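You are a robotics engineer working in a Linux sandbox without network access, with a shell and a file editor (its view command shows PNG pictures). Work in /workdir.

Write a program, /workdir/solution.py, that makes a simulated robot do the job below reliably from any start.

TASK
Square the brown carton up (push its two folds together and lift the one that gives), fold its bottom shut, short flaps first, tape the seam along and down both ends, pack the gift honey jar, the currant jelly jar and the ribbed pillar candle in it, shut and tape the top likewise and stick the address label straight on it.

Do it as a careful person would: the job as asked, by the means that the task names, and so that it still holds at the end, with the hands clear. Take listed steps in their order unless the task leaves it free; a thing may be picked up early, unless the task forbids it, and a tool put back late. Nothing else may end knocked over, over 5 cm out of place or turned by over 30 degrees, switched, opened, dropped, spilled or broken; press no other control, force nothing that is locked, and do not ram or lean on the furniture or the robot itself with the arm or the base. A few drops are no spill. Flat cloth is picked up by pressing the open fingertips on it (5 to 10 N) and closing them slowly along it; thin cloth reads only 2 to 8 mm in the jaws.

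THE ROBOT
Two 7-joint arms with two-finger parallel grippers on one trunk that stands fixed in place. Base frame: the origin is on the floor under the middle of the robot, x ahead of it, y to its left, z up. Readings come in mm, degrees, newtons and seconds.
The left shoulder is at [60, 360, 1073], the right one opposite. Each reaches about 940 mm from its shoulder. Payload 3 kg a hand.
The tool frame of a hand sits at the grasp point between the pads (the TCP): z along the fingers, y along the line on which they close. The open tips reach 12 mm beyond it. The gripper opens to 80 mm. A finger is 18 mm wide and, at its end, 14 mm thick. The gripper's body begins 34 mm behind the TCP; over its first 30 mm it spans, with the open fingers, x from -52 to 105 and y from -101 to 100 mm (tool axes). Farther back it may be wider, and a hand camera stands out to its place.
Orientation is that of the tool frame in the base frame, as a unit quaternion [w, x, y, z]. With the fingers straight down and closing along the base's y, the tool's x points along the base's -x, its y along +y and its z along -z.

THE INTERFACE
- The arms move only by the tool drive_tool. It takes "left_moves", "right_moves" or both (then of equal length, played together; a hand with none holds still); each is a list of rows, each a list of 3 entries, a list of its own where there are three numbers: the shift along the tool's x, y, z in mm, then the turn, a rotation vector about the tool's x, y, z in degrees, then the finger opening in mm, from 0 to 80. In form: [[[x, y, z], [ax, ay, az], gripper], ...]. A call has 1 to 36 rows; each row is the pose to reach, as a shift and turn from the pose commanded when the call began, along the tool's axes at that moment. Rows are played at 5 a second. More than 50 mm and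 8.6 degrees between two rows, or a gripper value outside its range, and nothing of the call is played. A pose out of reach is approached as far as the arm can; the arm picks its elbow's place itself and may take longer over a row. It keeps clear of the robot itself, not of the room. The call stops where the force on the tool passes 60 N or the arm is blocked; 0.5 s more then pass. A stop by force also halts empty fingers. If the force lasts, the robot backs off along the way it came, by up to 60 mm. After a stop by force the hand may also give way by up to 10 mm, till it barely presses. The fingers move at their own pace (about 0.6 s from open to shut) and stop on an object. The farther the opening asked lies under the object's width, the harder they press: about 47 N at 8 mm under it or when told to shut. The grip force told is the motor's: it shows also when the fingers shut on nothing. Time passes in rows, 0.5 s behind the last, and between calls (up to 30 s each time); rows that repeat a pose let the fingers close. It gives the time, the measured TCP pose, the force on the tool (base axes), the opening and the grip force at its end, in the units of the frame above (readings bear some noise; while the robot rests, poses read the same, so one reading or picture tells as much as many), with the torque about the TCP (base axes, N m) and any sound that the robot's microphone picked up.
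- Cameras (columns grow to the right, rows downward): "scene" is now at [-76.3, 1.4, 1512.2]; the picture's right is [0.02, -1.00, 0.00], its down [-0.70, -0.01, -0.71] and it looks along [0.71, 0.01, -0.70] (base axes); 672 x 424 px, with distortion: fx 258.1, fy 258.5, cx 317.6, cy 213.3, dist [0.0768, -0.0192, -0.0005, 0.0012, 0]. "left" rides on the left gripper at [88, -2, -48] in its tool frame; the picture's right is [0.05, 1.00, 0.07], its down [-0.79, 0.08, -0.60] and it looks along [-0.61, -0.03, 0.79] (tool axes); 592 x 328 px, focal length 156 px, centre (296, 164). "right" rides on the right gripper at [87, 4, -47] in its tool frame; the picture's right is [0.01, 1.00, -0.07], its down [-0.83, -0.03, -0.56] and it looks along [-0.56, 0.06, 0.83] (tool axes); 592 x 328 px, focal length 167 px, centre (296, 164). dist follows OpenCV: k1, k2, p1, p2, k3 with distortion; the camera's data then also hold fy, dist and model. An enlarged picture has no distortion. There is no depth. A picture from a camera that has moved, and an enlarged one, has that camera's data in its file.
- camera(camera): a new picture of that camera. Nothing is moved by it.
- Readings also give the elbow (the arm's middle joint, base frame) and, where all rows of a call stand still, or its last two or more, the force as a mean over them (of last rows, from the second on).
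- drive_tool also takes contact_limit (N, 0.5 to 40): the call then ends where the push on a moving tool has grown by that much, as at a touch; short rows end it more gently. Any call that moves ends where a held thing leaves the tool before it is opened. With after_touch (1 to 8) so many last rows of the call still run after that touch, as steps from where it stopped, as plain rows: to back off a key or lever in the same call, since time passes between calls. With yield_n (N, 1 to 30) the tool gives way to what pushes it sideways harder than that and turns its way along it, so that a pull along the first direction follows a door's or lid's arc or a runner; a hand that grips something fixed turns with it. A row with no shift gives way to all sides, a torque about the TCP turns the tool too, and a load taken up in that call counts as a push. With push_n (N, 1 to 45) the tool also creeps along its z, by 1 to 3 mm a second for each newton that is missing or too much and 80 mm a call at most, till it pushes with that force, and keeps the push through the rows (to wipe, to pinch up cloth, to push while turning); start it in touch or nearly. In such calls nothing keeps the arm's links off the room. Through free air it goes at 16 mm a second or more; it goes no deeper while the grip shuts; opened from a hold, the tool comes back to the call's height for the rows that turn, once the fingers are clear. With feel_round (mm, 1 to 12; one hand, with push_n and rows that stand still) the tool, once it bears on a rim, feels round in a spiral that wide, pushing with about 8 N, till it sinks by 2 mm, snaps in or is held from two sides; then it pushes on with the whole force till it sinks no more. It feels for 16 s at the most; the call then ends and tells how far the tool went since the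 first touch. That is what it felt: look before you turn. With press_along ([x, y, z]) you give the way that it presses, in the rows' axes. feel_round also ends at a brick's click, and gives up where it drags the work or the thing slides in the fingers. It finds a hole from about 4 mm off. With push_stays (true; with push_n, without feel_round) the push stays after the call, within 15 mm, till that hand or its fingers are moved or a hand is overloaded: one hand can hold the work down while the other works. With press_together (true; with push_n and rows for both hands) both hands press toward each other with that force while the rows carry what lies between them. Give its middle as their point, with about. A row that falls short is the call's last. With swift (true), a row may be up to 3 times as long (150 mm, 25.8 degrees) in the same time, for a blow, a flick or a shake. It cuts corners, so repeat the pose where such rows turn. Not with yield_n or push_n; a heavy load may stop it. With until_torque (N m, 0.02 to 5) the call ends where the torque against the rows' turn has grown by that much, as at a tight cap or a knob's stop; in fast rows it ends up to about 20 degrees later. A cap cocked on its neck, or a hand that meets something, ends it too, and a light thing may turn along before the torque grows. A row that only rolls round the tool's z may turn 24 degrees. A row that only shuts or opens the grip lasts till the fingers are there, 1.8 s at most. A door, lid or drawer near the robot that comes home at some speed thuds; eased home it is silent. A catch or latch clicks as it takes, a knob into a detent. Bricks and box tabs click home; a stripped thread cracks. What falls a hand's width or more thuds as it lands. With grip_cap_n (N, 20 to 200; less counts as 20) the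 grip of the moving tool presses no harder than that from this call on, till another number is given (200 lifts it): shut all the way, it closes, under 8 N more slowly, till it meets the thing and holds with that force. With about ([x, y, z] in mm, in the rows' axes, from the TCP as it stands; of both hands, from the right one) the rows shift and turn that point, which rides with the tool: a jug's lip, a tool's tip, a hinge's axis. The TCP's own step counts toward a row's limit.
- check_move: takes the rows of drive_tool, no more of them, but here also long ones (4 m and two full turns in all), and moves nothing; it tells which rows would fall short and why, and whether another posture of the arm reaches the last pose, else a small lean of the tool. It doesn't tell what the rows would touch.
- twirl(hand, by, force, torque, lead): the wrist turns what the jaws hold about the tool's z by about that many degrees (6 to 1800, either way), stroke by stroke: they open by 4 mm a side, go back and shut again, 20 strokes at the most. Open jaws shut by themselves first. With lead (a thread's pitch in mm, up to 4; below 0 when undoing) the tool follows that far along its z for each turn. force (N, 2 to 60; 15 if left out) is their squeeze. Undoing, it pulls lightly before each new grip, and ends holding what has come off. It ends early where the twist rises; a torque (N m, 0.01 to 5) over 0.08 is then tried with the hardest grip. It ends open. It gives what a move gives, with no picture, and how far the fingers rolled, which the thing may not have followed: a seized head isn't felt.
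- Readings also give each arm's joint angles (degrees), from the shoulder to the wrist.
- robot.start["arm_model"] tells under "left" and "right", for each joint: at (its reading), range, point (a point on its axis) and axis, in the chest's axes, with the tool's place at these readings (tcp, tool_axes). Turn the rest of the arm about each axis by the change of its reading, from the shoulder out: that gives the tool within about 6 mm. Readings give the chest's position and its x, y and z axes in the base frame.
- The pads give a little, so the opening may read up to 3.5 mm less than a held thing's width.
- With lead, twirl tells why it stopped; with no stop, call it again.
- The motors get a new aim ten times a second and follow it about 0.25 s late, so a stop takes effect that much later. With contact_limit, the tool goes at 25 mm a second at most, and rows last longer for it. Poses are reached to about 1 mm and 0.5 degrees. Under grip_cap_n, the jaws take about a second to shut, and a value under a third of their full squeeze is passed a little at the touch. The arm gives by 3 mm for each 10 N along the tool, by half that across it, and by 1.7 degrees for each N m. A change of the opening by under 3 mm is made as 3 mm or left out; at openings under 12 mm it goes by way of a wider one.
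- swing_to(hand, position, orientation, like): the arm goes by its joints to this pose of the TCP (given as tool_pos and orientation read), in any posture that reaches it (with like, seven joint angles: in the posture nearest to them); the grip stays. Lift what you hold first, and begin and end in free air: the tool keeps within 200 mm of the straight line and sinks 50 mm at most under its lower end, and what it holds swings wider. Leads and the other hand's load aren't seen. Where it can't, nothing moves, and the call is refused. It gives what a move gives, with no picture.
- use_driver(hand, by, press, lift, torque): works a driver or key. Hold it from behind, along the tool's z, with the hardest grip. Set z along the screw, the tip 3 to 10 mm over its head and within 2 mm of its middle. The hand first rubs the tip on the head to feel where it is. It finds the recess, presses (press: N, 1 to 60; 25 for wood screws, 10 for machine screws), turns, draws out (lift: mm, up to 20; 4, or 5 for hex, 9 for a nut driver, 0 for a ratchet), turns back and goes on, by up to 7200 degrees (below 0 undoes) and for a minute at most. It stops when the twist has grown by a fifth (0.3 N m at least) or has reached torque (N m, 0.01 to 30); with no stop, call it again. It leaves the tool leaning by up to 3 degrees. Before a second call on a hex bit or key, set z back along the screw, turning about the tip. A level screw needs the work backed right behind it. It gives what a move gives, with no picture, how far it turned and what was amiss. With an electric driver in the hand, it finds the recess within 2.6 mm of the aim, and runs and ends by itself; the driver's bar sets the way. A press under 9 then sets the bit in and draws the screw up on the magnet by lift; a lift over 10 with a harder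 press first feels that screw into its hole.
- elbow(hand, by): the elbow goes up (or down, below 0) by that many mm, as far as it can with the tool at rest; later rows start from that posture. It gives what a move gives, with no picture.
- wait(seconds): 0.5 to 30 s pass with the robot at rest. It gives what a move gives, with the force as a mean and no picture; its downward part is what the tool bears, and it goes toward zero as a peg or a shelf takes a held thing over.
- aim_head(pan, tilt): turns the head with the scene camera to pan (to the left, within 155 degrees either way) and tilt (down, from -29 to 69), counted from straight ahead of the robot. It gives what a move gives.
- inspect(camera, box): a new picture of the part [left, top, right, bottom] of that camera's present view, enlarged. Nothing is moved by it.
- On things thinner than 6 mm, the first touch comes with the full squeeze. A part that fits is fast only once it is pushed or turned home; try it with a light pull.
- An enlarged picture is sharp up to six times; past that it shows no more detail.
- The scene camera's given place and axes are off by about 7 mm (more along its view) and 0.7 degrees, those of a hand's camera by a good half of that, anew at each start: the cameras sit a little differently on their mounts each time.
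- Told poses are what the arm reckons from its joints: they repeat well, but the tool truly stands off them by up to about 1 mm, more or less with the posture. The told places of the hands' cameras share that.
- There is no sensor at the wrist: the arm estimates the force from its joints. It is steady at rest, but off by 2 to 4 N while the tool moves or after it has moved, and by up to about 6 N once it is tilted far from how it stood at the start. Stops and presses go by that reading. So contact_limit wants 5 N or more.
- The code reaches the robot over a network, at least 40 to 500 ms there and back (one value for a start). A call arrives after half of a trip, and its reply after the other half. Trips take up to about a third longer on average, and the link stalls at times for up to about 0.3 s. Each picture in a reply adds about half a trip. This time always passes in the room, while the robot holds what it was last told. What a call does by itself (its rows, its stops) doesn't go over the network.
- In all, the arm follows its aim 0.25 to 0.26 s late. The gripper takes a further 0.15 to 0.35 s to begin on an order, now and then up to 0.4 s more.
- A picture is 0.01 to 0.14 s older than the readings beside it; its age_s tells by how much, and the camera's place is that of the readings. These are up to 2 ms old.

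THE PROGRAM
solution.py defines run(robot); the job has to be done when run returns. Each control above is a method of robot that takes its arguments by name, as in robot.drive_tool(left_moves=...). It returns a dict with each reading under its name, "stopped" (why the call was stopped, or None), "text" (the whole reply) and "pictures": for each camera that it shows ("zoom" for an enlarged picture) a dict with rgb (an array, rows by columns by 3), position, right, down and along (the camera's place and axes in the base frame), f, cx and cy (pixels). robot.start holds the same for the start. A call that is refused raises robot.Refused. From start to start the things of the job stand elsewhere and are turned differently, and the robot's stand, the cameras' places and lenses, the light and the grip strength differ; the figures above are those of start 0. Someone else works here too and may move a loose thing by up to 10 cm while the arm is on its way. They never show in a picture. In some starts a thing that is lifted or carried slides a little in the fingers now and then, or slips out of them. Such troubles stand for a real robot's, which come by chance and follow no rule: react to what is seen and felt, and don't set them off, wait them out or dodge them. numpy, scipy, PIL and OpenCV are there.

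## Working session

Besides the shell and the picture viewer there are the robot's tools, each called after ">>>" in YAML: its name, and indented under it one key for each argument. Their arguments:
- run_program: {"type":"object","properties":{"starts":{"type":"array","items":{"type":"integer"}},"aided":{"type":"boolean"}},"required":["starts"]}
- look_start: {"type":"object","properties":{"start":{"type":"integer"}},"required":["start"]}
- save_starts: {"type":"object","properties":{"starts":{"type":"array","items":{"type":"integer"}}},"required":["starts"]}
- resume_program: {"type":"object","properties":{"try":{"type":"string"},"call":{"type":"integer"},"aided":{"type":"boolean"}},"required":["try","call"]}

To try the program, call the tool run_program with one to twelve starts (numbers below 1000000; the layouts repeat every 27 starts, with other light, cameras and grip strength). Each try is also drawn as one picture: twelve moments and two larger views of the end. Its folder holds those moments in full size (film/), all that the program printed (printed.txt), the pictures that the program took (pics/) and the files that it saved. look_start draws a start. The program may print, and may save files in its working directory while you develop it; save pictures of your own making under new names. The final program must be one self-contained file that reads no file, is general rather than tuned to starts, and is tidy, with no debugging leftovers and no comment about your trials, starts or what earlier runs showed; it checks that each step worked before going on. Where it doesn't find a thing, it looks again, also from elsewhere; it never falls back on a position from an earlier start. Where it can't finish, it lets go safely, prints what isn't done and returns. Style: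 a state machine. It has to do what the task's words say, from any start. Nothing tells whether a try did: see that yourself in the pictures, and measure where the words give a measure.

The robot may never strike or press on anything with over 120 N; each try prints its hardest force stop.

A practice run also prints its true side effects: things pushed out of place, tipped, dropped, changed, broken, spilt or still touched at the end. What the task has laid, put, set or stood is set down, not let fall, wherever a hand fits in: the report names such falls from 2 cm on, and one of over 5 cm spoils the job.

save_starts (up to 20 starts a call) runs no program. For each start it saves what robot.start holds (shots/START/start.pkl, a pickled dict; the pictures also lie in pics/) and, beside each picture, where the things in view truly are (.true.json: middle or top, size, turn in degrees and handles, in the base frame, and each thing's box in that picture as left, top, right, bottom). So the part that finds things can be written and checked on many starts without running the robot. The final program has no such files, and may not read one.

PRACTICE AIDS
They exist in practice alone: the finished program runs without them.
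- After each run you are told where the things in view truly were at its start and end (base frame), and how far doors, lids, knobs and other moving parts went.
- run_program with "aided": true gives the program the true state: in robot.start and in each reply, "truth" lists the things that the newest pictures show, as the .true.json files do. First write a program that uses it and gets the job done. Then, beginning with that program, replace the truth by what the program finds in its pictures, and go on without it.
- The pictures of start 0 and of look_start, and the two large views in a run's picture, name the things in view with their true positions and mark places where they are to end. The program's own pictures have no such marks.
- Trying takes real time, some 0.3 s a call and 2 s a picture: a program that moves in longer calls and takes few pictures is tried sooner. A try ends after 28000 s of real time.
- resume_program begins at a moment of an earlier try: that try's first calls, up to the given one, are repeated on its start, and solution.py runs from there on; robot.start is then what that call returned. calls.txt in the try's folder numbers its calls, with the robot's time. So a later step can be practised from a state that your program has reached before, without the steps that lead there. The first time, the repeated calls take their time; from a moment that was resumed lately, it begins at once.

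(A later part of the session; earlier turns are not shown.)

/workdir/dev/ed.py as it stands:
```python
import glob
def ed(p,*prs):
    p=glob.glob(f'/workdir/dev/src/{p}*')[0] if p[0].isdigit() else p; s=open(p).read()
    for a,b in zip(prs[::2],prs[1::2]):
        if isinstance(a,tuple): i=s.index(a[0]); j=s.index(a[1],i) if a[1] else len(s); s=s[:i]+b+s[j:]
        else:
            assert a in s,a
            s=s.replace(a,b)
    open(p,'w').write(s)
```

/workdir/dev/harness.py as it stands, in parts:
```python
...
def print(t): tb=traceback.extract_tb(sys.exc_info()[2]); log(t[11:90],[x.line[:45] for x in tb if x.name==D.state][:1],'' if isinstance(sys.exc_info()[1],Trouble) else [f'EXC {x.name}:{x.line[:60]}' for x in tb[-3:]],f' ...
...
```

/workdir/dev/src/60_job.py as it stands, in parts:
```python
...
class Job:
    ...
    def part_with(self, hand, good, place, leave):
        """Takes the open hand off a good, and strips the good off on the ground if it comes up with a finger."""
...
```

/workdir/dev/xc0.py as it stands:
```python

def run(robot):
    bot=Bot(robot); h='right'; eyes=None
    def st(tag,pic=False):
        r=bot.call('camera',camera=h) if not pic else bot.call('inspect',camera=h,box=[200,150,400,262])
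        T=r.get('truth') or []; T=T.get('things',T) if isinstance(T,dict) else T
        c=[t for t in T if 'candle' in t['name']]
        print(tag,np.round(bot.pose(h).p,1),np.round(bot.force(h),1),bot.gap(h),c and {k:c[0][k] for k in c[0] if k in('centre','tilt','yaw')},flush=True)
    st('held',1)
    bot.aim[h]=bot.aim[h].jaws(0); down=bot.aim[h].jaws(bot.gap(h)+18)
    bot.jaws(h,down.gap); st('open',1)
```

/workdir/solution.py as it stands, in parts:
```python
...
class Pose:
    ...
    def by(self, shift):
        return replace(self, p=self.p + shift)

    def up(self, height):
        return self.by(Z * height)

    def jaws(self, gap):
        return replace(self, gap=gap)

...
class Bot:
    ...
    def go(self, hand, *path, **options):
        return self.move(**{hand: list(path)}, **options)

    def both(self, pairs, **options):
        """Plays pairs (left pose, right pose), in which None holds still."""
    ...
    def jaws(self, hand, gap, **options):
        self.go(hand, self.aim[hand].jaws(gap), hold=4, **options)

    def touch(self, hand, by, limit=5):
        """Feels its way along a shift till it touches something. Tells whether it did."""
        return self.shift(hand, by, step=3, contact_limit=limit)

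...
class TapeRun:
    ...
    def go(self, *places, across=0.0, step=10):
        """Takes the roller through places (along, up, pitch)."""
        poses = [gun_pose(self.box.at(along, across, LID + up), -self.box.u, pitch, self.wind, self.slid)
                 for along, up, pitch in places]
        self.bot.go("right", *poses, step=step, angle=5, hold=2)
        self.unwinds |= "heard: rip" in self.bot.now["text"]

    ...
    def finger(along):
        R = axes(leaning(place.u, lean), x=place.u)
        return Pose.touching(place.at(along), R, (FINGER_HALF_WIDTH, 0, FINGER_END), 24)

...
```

>>> run_program:
  starts: [21,48,75,102]
  aided: true

```text
start 21: the program ran to its end; ended at 965 s after 403 calls; force stops 0; side effects: none; picture: runs/138_start21/film.png
truly, at the start (base frame, mm): brown carton middle [715.0, -145.0, 732.0], turned -96.0 degrees; gift honey jar middle [772.0, 226.0, 765.0], turned -15.0 degrees; brown carton inside top [673.0, -140.0, 814.0], turned -96.0 degrees; currant jelly jar middle [609.0, 273.0, 765.0], turned 168.0 degrees; ribbed pillar candle middle [601.0, 74.0, 760.0], turned 159.0 degrees; address label middle [840.0, 91.0, 806.0], turned -100.0 degrees; parcel string ball middle [671.0, 352.0, 761.0], turned -121.0 degrees; brown carton back bottom flap middle [610.0, -295.0, 742.0], turned to 0.0 degrees (shut 90.0, open 0.0); brown carton right bottom flap middle [611.0, -325.0, 735.0], turned to -0.0 degrees (shut 90.0, open 0.0); brown carton front bottom flap middle [626.0, -136.0, 732.0], turned to 0.0 degrees (shut 90.0, open 0.0); brown carton left bottom flap middle [633.0, -106.0, 739.0], turned to 0.0 degrees (shut 90.0, open 0.0); brown carton back wall middle [699.0, -304.0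, 742.0], turned to 178.0 degrees (shut 90.0, open 0.0); brown carton left wall middle [718.0, -115.0, 739.0], turned to 2.0 degrees (shut 90.0, open 0.0)
truly, at the end (base frame, mm): brown carton middle [715.0, -145.0, 732.0], turned -96.0 degrees; gift honey jar middle [772.0, 226.0, 765.0], turned -15.0 degrees; brown carton inside top [673.0, -140.0, 814.0], turned -96.0 degrees; currant jelly jar middle [583.0, 366.0, 766.0], turned 171.0 degrees; ribbed pillar candle middle [589.0, 19.0, 760.0], turned 147.0 degrees; address label middle [840.0, 91.0, 806.0], turned -100.0 degrees; parcel string ball middle [671.0, 352.0, 761.0], turned -121.0 degrees; brown carton back bottom flap middle [610.0, -295.0, 742.0], turned to 0.0 degrees (shut 90.0, open 0.0); brown carton right bottom flap middle [611.0, -325.0, 735.0], turned to -0.0 degrees (shut 90.0, open 0.0); brown carton front bottom flap middle [626.0, -136.0, 732.0], turned to 0.0 degrees (shut 90.0, open 0.0); brown carton left bottom flap middle [633.0, -106.0, 739.0], turned to 0.0 degrees (shut 90.0, open 0.0); brown carton back wall middle [699.0, -304.0, 742.0], turned to 178.0 degrees (shut 90.0, open 0.0); brown carton left wall middle [718.0, -115.0, 739.0], turned to 2.0 degrees (shut 90.0, open 0.0); label feeder middle [866.0, 86.0, 768.0], turned -100.0 degrees
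truly, parts that move: brown carton back bottom flap turns from 90 (shut) to 0 (open) degrees: 0 at the start, 0 to 0 on the way, 0 at the end; brown carton right bottom flap turns from 90 (shut) to 0 (open) degrees: -0 at the start, -0 to -0 on the way, -0 at the end; brown carton front bottom flap turns from 90 (shut) to 0 (open) degrees: 0 at the start, 0 to 0 on the way, 0 at the end; brown carton left bottom flap turns from 90 (shut) to 0 (open) degrees: 0 at the start, 0 to 0 on the way, 0 at the end; brown carton back wall turns from 90 (shut) to 0 (open) degrees: 178 at the start, 178 to 178 on the way, 178 at the end; brown carton left wall turns from 90 (shut) to 0 (open) degrees: 2 at the start, 2 to 2 on the way, 2 at the end; brown carton left top flap turns from 90 (shut) to 0 (open) degrees: 0 at the start, 0 to 0 on the way, 0 at the end; brown carton front top flap turns from 90 (shut) to 0 (open) degrees: 0 at the start, 0 to 0 on the way, 0 at the end

start 48: the program ran to its end; ended at 946 s after 403 calls; force stops 0; side effects: none; picture: runs/138_start48/film.png
truly, at the start (base frame, mm): gift honey jar middle [772.0, 226.0, 765.0], turned -15.0 degrees; brown carton inside top [673.0, -140.0, 814.0], turned -96.0 degrees; currant jelly jar middle [609.0, 273.0, 765.0], turned 168.0 degrees; ribbed pillar candle middle [601.0, 74.0, 760.0], turned 159.0 degrees; address label middle [840.0, 91.0, 806.0], turned -100.0 degrees; parcel string ball middle [671.0, 352.0, 761.0], turned -121.0 degrees; brown carton back bottom flap middle [610.0, -295.0, 742.0], turned to 0.0 degrees (shut 90.0, open 0.0); brown carton back wall middle [699.0, -304.0, 742.0], turned to 178.0 degrees (shut 90.0, open 0.0); brown carton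 front bottom flap middle [626.0, -136.0, 732.0], turned to 0.0 degrees (shut 90.0, open 0.0); brown carton left bottom flap middle [633.0, -106.0, 739.0], turned to 0.0 degrees (shut 90.0, open 0.0); brown carton back top flap middle [787.0, -313.0, 742.0], turned to 0.0 degrees (shut 90.0, open 0.0); brown carton left wall middle [718.0, -115.0, 739.0], turned to 2.0 degrees (shut 90.0, open 0.0); brown carton front top flap middle [803.0, -154.0, 732.0], turned to 0.0 degrees (shut 90.0, open 0.0); brown carton left top flap middle [802.0, -123.0, 739.0], turned to 0.0 degrees (shut 90.0, open 0.0)
truly, at the end (base frame, mm): brown carton middle [715.0, -145.0, 732.0], turned -96.0 degrees; gift honey jar middle [772.0, 226.0, 765.0], turned -15.0 degrees; brown carton inside top [673.0, -140.0, 814.0], turned -96.0 degrees; currant jelly jar middle [577.0, 285.0, 766.0], turned 171.0 degrees; ribbed pillar candle middle [588.0, 85.0, 760.0], turned 158.0 degrees; address label middle [840.0, 91.0, 806.0], turned -100.0 degrees; parcel string ball middle [671.0, 352.0, 761.0], turned -121.0 degrees; brown carton back bottom flap middle [610.0, -295.0, 742.0], turned to 0.0 degrees (shut 90.0, open 0.0); brown carton back wall middle [699.0, -304.0, 742.0], turned to 178.0 degrees (shut 90.0, open 0.0); brown carton front bottom flap middle [626.0, -136.0, 732.0], turned to 0.0 degrees (shut 90.0, open 0.0); brown carton left bottom flap middle [633.0, -106.0, 739.0], turned to 0.0 degrees (shut 90.0, open 0.0); brown carton back top flap middle [787.0, -313.0, 742.0], turned to 0.0 degrees (shut 90.0, open 0.0); brown carton left wall middle [718.0, -115.0, 739.0], turned to 2.0 degrees (shut 90.0, open 0.0); label feeder middle [866.0, 86.0, 768.0], turned -100.0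 degrees; brown carton front top flap middle [803.0, -154.0, 732.0], turned to 0.0 degrees (shut 90.0, open 0.0); brown carton left top flap middle [802.0, -123.0, 739.0], turned to 0.0 degrees (shut 90.0, open 0.0)
truly, parts that move: brown carton back bottom flap turns from 90 (shut) to 0 (open) degrees: 0 at the start, 0 to 0 on the way, 0 at the end; brown carton back wall turns from 90 (shut) to 0 (open) degrees: 178 at the start, 178 to 178 on the way, 178 at the end; brown carton front bottom flap turns from 90 (shut) to 0 (open) degrees: 0 at the start, 0 to 0 on the way, 0 at the end; brown carton left bottom flap turns from 90 (shut) to 0 (open) degrees: 0 at the start, 0 to 0 on the way, 0 at the end; brown carton back top flap turns from 90 (shut) to 0 (open) degrees: 0 at the start, 0 to 0 on the way, 0 at the end; brown carton left wall turns from 90 (shut) to 0 (open) degrees: 2 at the start, 2 to 2 on the way, 2 at the end; brown carton front top flap turns from 90 (shut) to 0 (open) degrees: 0 at the start, 0 to 0 on the way, 0 at the end; brown carton left top flap turns from 90 (shut) to 0 (open) degrees: 0 at the start, 0 to 0 on the way, 0 at the end

start 75: the program ran to its end; ended at 852 s after 403 calls; force stops 0; side effects: none; picture: runs/138_start75/film.png
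truly, at the start (base frame, mm): brown carton middle [715.0, -145.0, 732.0], turned -96.0 degrees; gift honey jar middle [772.0, 226.0, 765.0], turned -15.0 degrees; brown carton inside top [673.0, -140.0, 814.0], turned -96.0 degrees; currant jelly jar middle [609.0, 273.0, 765.0], turned 168.0 degrees; ribbed pillar candle middle [601.0, 74.0, 760.0], turned 159.0 degrees; address label middle [840.0, 91.0, 806.0], turned -100.0 degrees; brown carton back bottom flap middle [610.0, -295.0, 742.0], turned to 0.0 degrees (shut 90.0, open 0.0); brown carton back wall middle [699.0, -304.0, 742.0], turned to 178.0 degrees (shut 90.0, open 0.0); brown carton right bottom flap middle [611.0, -325.0, 735.0], turned to -0.0 degrees (shut 90.0, open 0.0); brown carton front bottom flap middle [626.0, -136.0, 732.0], turned to 0.0 degrees (shut 90.0, open 0.0); parcel string ball middle [671.0, 352.0, 761.0], turned -121.0 degrees; brown carton left bottom flap middle [633.0, -106.0, 739.0], turned to 0.0 degrees (shut 90.0, open 0.0); brown carton left wall middle [718.0, -115.0, 739.0], turned to 2.0 degrees (shut 90.0, open 0.0); brown carton back top flap middle [787.0, -313.0, 742.0], turned to 0.0 degrees (shut 90.0, open 0.0); brown carton front top flap middle [803.0, -154.0, 732.0], turned to 0.0 degrees (shut 90.0, open 0.0); brown carton left top flap middle [802.0, -123.0, 739.0], turned to 0.0 degrees (shut 90.0, open 0.0)
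truly, at the end (base frame, mm): brown carton middle [715.0, -145.0, 732.0], turned -96.0 degrees; gift honey jar middle [772.0, 226.0, 765.0], turned -15.0 degrees; brown carton inside top [673.0, -140.0, 814.0], turned -96.0 degrees; currant jelly jar middle [564.0, 282.0, 766.0], turned 171.0 degrees; ribbed pillar candle middle [586.0, 75.0, 760.0], turned 160.0 degrees; address label middle [840.0, 91.0, 806.0], turned -100.0 degrees; parcel string ball middle [671.0, 352.0, 761.0], turned -121.0 degrees; brown carton back bottom flap middle [610.0, -295.0, 742.0], turned to 0.0 degrees (shut 90.0, open 0.0); brown carton back wall middle [699.0, -304.0, 742.0], turned to 178.0 degrees (shut 90.0, open 0.0); brown carton right bottom flap middle [611.0, -325.0, 735.0], turned to -0.0 degrees (shut 90.0, open 0.0); brown carton front bottom flap middle [626.0, -136.0, 732.0], turned to 0.0 degrees (shut 90.0, open 0.0); brown carton left bottom flap middle [633.0, -106.0, 739.0], turned to 0.0 degrees (shut 90.0, open 0.0); brown carton left wall middle [718.0, -115.0, 739.0], turned to 2.0 degrees (shut 90.0, open 0.0); brown carton back top flap middle [787.0, -313.0, 742.0], turned to 0.0 degrees (shut 90.0, open 0.0); brown carton front top flap middle [803.0, -154.0, 732.0], turned to 0.0 degrees (shut 90.0, open 0.0); brown carton left top flap middle [802.0, -123.0, 739.0], turned to 0.0 degrees (shut 90.0, open 0.0)
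truly, parts that move: brown carton back bottom flap turns from 90 (shut) to 0 (open) degrees: 0 at the start, 0 to 0 on the way, 0 at the end; brown carton back wall turns from 90 (shut) to 0 (open) degrees: 178 at the start, 178 to 178 on the way, 178 at the end; brown carton right bottom flap turns from 90 (shut) to 0 (open) degrees: -0 at the start, -0 to -0 on the way, -0 at the end; brown carton front bottom flap turns from 90 (shut) to 0 (open) degrees: 0 at the start, 0 to 0 on the way, 0 at the end; brown carton left bottom flap turns from 90 (shut) to 0 (open) degrees: 0 at the start, 0 to 0 on the way, 0 at the end; brown carton left wall turns from 90 (shut) to 0 (open) degrees: 2 at the start, 2 to 2 on the way, 2 at the end; brown carton back top flap turns from 90 (shut) to 0 (open) degrees: 0 at the start, 0 to 0 on the way, 0 at the end; brown carton front top flap turns from 90 (shut) to 0 (open) degrees: 0 at the start, 0 to 0 on the way, 0 at the end

start 102: the program ran to its end; ended at 792 s after 418 calls; force stops 0; side effects: none; picture: runs/138_start102/film.png
truly, at the start (base frame, mm): gift honey jar middle [772.0, 226.0, 765.0], turned -15.0 degrees; brown carton inside top [673.0, -140.0, 814.0], turned -96.0 degrees; currant jelly jar middle [609.0, 273.0, 765.0], turned 168.0 degrees; ribbed pillar candle middle [601.0, 74.0, 760.0], turned 159.0 degrees; address label middle [840.0, 91.0, 806.0], turned -100.0 degrees; brown carton back bottom flap middle [610.0, -295.0, 742.0], turned to 0.0 degrees (shut 90.0, open 0.0); brown carton right bottom flap middle [611.0, -325.0, 735.0], turned to -0.0 degrees (shut 90.0, open 0.0); brown carton back wall middle [699.0, -304.0, 742.0], turned to 178.0 degrees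 (shut 90.0, open 0.0); brown carton front bottom flap middle [626.0, -136.0, 732.0], turned to 0.0 degrees (shut 90.0, open 0.0); brown carton left bottom flap middle [633.0, -106.0, 739.0], turned to 0.0 degrees (shut 90.0, open 0.0); brown carton left wall middle [718.0, -115.0, 739.0], turned to 2.0 degrees (shut 90.0, open 0.0); parcel string ball middle [671.0, 352.0, 761.0], turned -121.0 degrees; brown carton back top flap middle [787.0, -313.0, 742.0], turned to 0.0 degrees (shut 90.0, open 0.0); brown carton front top flap middle [803.0, -154.0, 732.0], turned to 0.0 degrees (shut 90.0, open 0.0); brown carton left top flap middle [802.0, -123.0, 739.0], turned to 0.0 degrees (shut 90.0, open 0.0); label feeder middle [866.0, 86.0, 768.0], turned -100.0 degrees
truly, at the end (base frame, mm): brown carton middle [715.0, -145.0, 732.0], turned -96.0 degrees; gift honey jar middle [772.0, 226.0, 765.0], turned -15.0 degrees; brown carton inside top [673.0, -140.0, 814.0], turned -96.0 degrees; currant jelly jar middle [585.0, 229.0, 766.0], turned 171.0 degrees; ribbed pillar candle middle [596.0, 32.0, 760.0], turned 155.0 degrees; address label middle [840.0, 91.0, 806.0], turned -100.0 degrees; parcel string ball middle [671.0, 352.0, 761.0], turned -121.0 degrees; brown carton back bottom flap middle [610.0, -295.0, 742.0], turned to 0.0 degrees (shut 90.0, open 0.0); brown carton right bottom flap middle [611.0, -325.0, 735.0], turned to -0.0 degrees (shut 90.0, open 0.0); brown carton back wall middle [699.0, -304.0, 742.0], turned to 178.0 degrees (shut 90.0, open 0.0); brown carton front bottom flap middle [626.0, -136.0, 732.0], turned to 0.0 degrees (shut 90.0, open 0.0); brown carton left bottom flap middle [633.0, -106.0, 739.0], turned to 0.0 degrees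 (shut 90.0, open 0.0); brown carton left wall middle [718.0, -115.0, 739.0], turned to 2.0 degrees (shut 90.0, open 0.0); brown carton back top flap middle [787.0, -313.0, 742.0], turned to 0.0 degrees (shut 90.0, open 0.0); label feeder middle [866.0, 86.0, 768.0], turned -100.0 degrees; brown carton front top flap middle [803.0, -154.0, 732.0], turned to 0.0 degrees (shut 90.0, open 0.0)
truly, parts that move: brown carton back bottom flap turns from 90 (shut) to 0 (open) degrees: 0 at the start, 0 to 0 on the way, 0 at the end; brown carton right bottom flap turns from 90 (shut) to 0 (open) degrees: -0 at the start, -0 to -0 on the way, -0 at the end; brown carton back wall turns from 90 (shut) to 0 (open) degrees: 178 at the start, 178 to 178 on the way, 178 at the end; brown carton front bottom flap turns from 90 (shut) to 0 (open) degrees: 0 at the start, 0 to 0 on the way, 0 at the end; brown carton left bottom flap turns from 90 (shut) to 0 (open) degrees: 0 at the start, 0 to 0 on the way, 0 at the end; brown carton left wall turns from 90 (shut) to 0 (open) degrees: 2 at the start, 2 to 2 on the way, 2 at the end; brown carton back top flap turns from 90 (shut) to 0 (open) degrees: 0 at the start, 0 to 0 on the way, 0 at the end; brown carton front top flap turns from 90 (shut) to 0 (open) degrees: 0 at the start, 0 to 0 on the way, 0 at the end
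```

```bash
cd /workdir/dev; grep "STUCK\|push" ../runs/138_*/cling.txt | cut -d/ -f3-; for s in 21 102; do awk '{printf "%s:%s ", $2,substr($3,2)}' ../runs/138_start$s/cling.txt | cut -c1-700; echo; done; grep -h "part_with\|set_down" ../runs/134_start*/trace.txt | grep -v insp | grep "g4[67]\.[0-9]/\|g6[45]\.[0-9]/" | head -0; for d in ../runs/134_start*; do t=$(grep -o "end  ('[0-9]*,-*[0-9]*,[0-9]*" $d/log.txt | sed 's/.*,//'); grep "set_down>touch\|down>touch" $d/trace.txt | grep -o "[lr]\* [^|]*g4[678]\.[0-9]" | tail -1 | awk -v t=$t '{split($2,p,","); printf "%s z-floor %d; ", $1, p[3]-(t-49.5+4)}'; done
```

```text
138_start102/cling.txt:pil 56.0 g47.2 [  1. -10.] 3.0 STUCK
138_start102/cling.txt:   push 0 0.0 9.0
138_start102/cling.txt:   push 1.5 3.7 0.0
138_start102/cling.txt:jel 64.4 g43.4 [  1. -12.] 1.0 STUCK
138_start102/cling.txt:   push 0 -0.4 1.0
138_start102/cling.txt:jel 70.2 g43.0 [ -2. -12.] 3.0 STUCK
138_start102/cling.txt:   push 0 1.0 10.0
138_start102/cling.txt:   push 1.5 -0.8 1.0
47.2:48.0 47.7:48.0 47.5:48.0 48.3:48.0 47.7:48.0 48.6:48.0 48.8:48.0 48.6:48.0 49.0:48.0 49.0:48.0 49.7:48.0 49.3:48.0 49.4:48.0 49.8:48.0 50.1:48.0 50.2:48.0 50.9:47.2 50.8:47.2 50.5:47.2 51.2:47.2 51.2:47.2 51.5:47.2 51.6:47.2 51.6:47.2 52.5:47.2 52.7:47.2 52.7:47.2 52.9:47.2 53.1:47.2 53.6:47.2 53.2:47.2 53.2:47.2 53.2:47.2 53.9:47.2 53.6:47.2 54.5:47.2 54.4:47.2 54.4:47.2 54.5:47.2 55.4:47.2 55.1:47.2 55.0:47.2 56.0:47.2 55.7:47.2 55.6:47.2 56.3:47.2 56.3:47.2 56.6:46.8 56.8:46.8 57.1:46.8 57.3:46.8 57.1:46.8 57.2:46.8 57.5:46.8 58.2:46.8 58.1:46.8 58.7:46.8 58.8:46.8 58.9:46.4 59.2:46.4 59.2:46.4 59.9:46.4 60.0:46.4 60.1:46.4 59.5:46.4 60.1:46.4 61.0:43.6 61.4:43.6 61.4:43.6 61.4:43.6 

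48.0:47.9 48.0:47.9 48.5:47.9 48.1:47.9 49.0:47.9 49.2:47.9 49.4:47.9 49.3:47.9 49.5:47.9 49.8:47.9 50.0:47.9 50.5:47.9 50.3:47.9 50.4:47.9 50.8:47.6 51.8:47.2 50.8:47.2 51.1:47.2 51.6:47.2 52.1:47.2 51.8:47.2 51.8:47.2 52.5:47.2 52.7:47.2 53.4:47.2 52.9:47.2 52.9:47.2 53.4:47.2 53.7:47.2 53.8:47.2 54.2:47.2 54.4:47.2 54.0:47.2 54.4:47.2 54.8:47.2 55.2:47.2 55.2:47.2 56.0:47.2 0:.0 1.5:.7 55.6:47.2 55.8:47.2 55.6:47.2 56.4:47.2 56.2:47.2 56.6:47.2 57.0:47.2 57.2:47.2 57.7:47.2 57.3:47.2 57.9:47.2 58.0:47.2 58.2:47.2 58.6:46.9 58.4:46.9 58.9:46.9 58.4:46.9 59.3:46.9 58.8:47.2 59.2:46.9 59.6:46.9 60.0:46.9 60.3:46.9 60.2:46.9 60.4:46.9 60.6:46.9 60.9:46.9 61.3:46.9 60.1:43.8 60.5:43.8 60.2:43.

r* z-floor 62; r* z-floor 56; r* z-floor 61; r* z-floor 58; r* z-floor 61; l* z-floor 59; r* z-floor 61; r* z-floor 59; l* z-floor 60; r* z-floor 59; 
```

```bash
cd /workdir/dev; cat > xc1.py <<'E'
    x=down.R[:,0]
    for s in (3,6,9):
        d=down.by(x*s); bot.go(h,d.up(12),step=5,hold=2); print(bot.touch(h,-Z*30)); st(f'touch {s}')
        print(bot.go(h,d.up(-16),step=5,contact_limit=12)); st(f'deep {s}')
        bot.go(h,d.up(40).jaws(62),step=12,hold=2); st('up',1)
E
cat src/[1-5]*.py xc0.py xc1.py > ../solution.py
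```

```text
(no output)
```

>>> resume_program:
  try: "135_start703362"
  call: 354
  aided: true

```text
start 703362: the program ran to its end; ended at 789 s after 24 calls; force stops 0; side effects: none; picture: runs/139_start703362/film.png
truly, at the start (base frame, mm): brown carton middle [629.0, -263.0, 749.0], turned -63.0 degrees; gift honey jar middle [785.0, 79.0, 782.0], turned -113.0 degrees; brown carton inside top [591.0, -281.0, 831.0], turned -63.0 degrees; currant jelly jar middle [586.0, -28.0, 782.0], turned 139.0 degrees; ribbed pillar candle middle [683.0, 98.0, 777.0], turned 156.0 degrees; address label middle [793.0, -45.0, 822.0], turned -93.0 degrees; parcel string ball middle [728.0, 262.0, 777.0], turned -65.0 degrees; brown carton left bottom flap middle [539.0, -274.0, 756.0], turned to 0.0 degrees (shut 90.0, open 0.0); brown carton front bottom flap middle [549.0, -302.0, 749.0], turned to 0.0 degrees (shut 90.0, open 0.0); brown carton left wall middle [615.0, -236.0, 756.0], turned to 2.0 degrees (shut 90.0, open 0.0); brown carton back bottom flap middle [621.0, -445.0, 759.0], turned to 0.0 degrees (shut 90.0, open 0.0); brown carton left top flap middle [691.0, -198.0, 756.0], turned to 0.0 degrees (shut 90.0, open 0.0); label feeder middle [819.0, -46.0, 785.0], turned -93.0 degrees
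truly, at the end (base frame, mm): brown carton middle [695.0, -105.0, 797.0], turned -27.0 degrees; gift honey jar middle [785.0, 79.0, 782.0], turned -113.0 degrees; brown carton inside top [657.0, -178.0, 755.0], turned -27.0 degrees; currant jelly jar middle [698.0, -209.0, 789.0], turned 138.0 degrees; ribbed pillar candle middle [676.0, -155.0, 781.0], turned -158.0 degrees; address label middle [793.0, -45.0, 822.0], turned -93.0 degrees; brown carton front top flap middle [709.0, -78.0, 872.0], turned to -49.9 degrees (shut 90.0, open 0.0); brown carton front bottom flap middle [676.0, -142.0, 749.0], turned to 90.0 degrees (shut 90.0, open 0.0); brown carton right top flap middle [760.0, -231.0, 882.0], turned to 0.2 degrees (shut 90.0, open 0.0); brown carton left bottom flap middle [598.0, -146.0, 753.0], turned to 89.7 degrees (shut 90.0, open 0.0); brown carton back wall middle [626.0, -254.0, 797.0], turned to 92.4 degrees (shut 90.0, open 0.0); brown carton back bottom flap middle [644.0, -218.0, 749.0], turned to 90.0 degrees (shut 90.0, open 0.0); brown carton left wall middle [561.0, -129.0, 797.0], turned to 87.6 degrees (shut 90.0, open 0.0); brown carton right bottom flap middle [723.0, -214.0, 753.0], turned to 89.7 degrees (shut 90.0, open 0.0); brown carton left top flap middle [550.0, -123.0, 880.0], turned to -17.5 degrees (shut 90.0, open 0.0); brown carton right wall middle [760.0, -231.0, 797.0], turned to 87.6 degrees (shut 90.0, open 0.0)
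truly, parts that move: brown carton left bottom flap turns from 90 (shut) to 0 (open) degrees: 0 at the start, 0 to 89.7 on the way, 89.7 at the end; brown carton front bottom flap turns from 90 (shut) to 0 (open) degrees: 0 at the start, 0 to 90 on the way, 90 at the end; brown carton left wall turns from 90 (shut) to 0 (open) degrees: 2 at the start, 2 to 87.6 on the way, 87.6 at the end; brown carton back bottom flap turns from 90 (shut) to 0 (open) degrees: 0 at the start, 0 to 90 on the way, 90 at the end; brown carton left top flap turns from 90 (shut) to 0 (open) degrees: 0 at the start, -17.5 to 0 on the way, -17.5 at the end; brown carton front top flap turns from 90 (shut) to 0 (open) degrees: -49.9 at the start, -55.1 to -49.9 on the way, -49.9 at the end; brown carton right bottom flap turns from 90 (shut) to 0 (open) degrees: 89.7 at the start, 89.7 to 89.7 on the way, 89.7 at the end; brown carton right wall turns from 90 (shut) to 0 (open) degrees: 87.6 at the start, 87.6 to 87.6 on the way, 87.6 at the end
held [ 676.4 -142.9  813.5] [ 0.5 -1.3 -0.6] 47.4 {'centre': [676.0, -144.0, 787.0], 'yaw': -159.0, 'tilt': 0}
open [ 676.3 -142.9  813.2] [ 0.3 -1.4  0. ] 65.4 {'centre': [683.0, -148.0, 787.0], 'yaw': -159.0, 'tilt': 2}
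True
touch 3 [ 674.9 -146.   809.5] [-1.5 -3.  -1.5] 65.4 {'centre': [682.0, -150.0, 784.0], 'yaw': -159.0, 'tilt': 2}
True
deep 3 [ 675.5 -145.3  808.1] [-1.3 -1.8  2.3] 65.4 {'centre': [682.0, -150.0, 782.0], 'yaw': -159.0, 'tilt': 2}
up [ 674.3 -145.8  852.1] [ 0.4 -0.1 -0.4] 62.4 {'centre': [680.0, -151.0, 826.0], 'yaw': -159.0, 'tilt': 2}
True
touch 6 [ 673.6 -148.6  807.5] [-0.1 -1.9  1.4] 65.4 {'centre': [680.0, -154.0, 782.0], 'yaw': -159.0, 'tilt': 2}
True
deep 6 [ 674.3 -148.5  807.5] [-1.2 -1.8  0.5] 65.4 {'centre': [681.0, -154.0, 782.0], 'yaw': -159.0, 'tilt': 2}
up [ 672.9 -148.8  852.5] [-0.9 -1.1 -1. ] 62.4 {'centre': [678.0, -154.0, 826.0], 'yaw': -159.0, 'tilt': 2}
True
touch 9 [ 671.5 -151.2  807.8] [ 0.8 -1.2 -0.9] 65.4 {'centre': [678.0, -157.0, 781.0], 'yaw': -158.0, 'tilt': 0}
True
deep 9 [ 671.6 -150.9  803.4] [ 1.4 -2.   3.3] 65.4 {'centre': [678.0, -156.0, 781.0], 'yaw': -158.0, 'tilt': 0}
up [ 672.  -150.8  853.4] [ 0.4 -1.1 -0.7] 62.4 {'centre': [676.0, -155.0, 781.0], 'yaw': -158.0, 'tilt': 0}
```

```bash
cd /workdir/dev; cat > e1.py <<'E'
from ed import ed
ed('60', '(0, 42, -90, (CANDLE,))', '(0, 38, -90, (CANDLE,))',
('    def part_with(self','            self.bot.both(leave'), '''    def part_with(self, hand, good, place, leave):
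        """Takes the open hand off a good, and strips the good off on the ground if it comes up with a finger.

        For that the hand also moves toward its camera, which takes its back off the carton's rim.
        """
        down = self.bot.aim[hand]
        for more in (0, 4, 7, 10):
            deeper = down.up(-3 - more).by(down.R[:, 0] * more).jaws(down.gap - more)
            self.bot.go(hand, deeper, step=5, contact_limit=12)
''')
E
python e1.py; python lint.py 20; sed -n 198,214p src/60_job.py; cp -r src bak/src_140; cat src/*.py > ../solution.py; python -m py_compile ../solution.py; md5sum ../solution.py
```

```text
[]
    def part_with(self, hand, good, place, leave):
        """Takes the open hand off a good, and strips the good off on the ground if it comes up with a finger.

        For that the hand also moves toward its camera, which takes its back off the carton's rim.
        """
        down = self.bot.aim[hand]
        for more in (0, 4, 7, 10):
            deeper = down.up(-3 - more).by(down.R[:, 0] * more).jaws(down.gap - more)
            self.bot.go(hand, deeper, step=5, contact_limit=12)
            self.bot.both(leave, step=12, hold=2)
            with suppress(Trouble):
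                self.eyes.good_near(good, place, 18, (), hand)
                self.goods[good] = place
                return
        raise Trouble(f"the {good.name} does not stand where it was set down")

    def draw(self, hand, script, name):
e531363c1f922fba7b7ce9084b38ef57  ../solution.py
```

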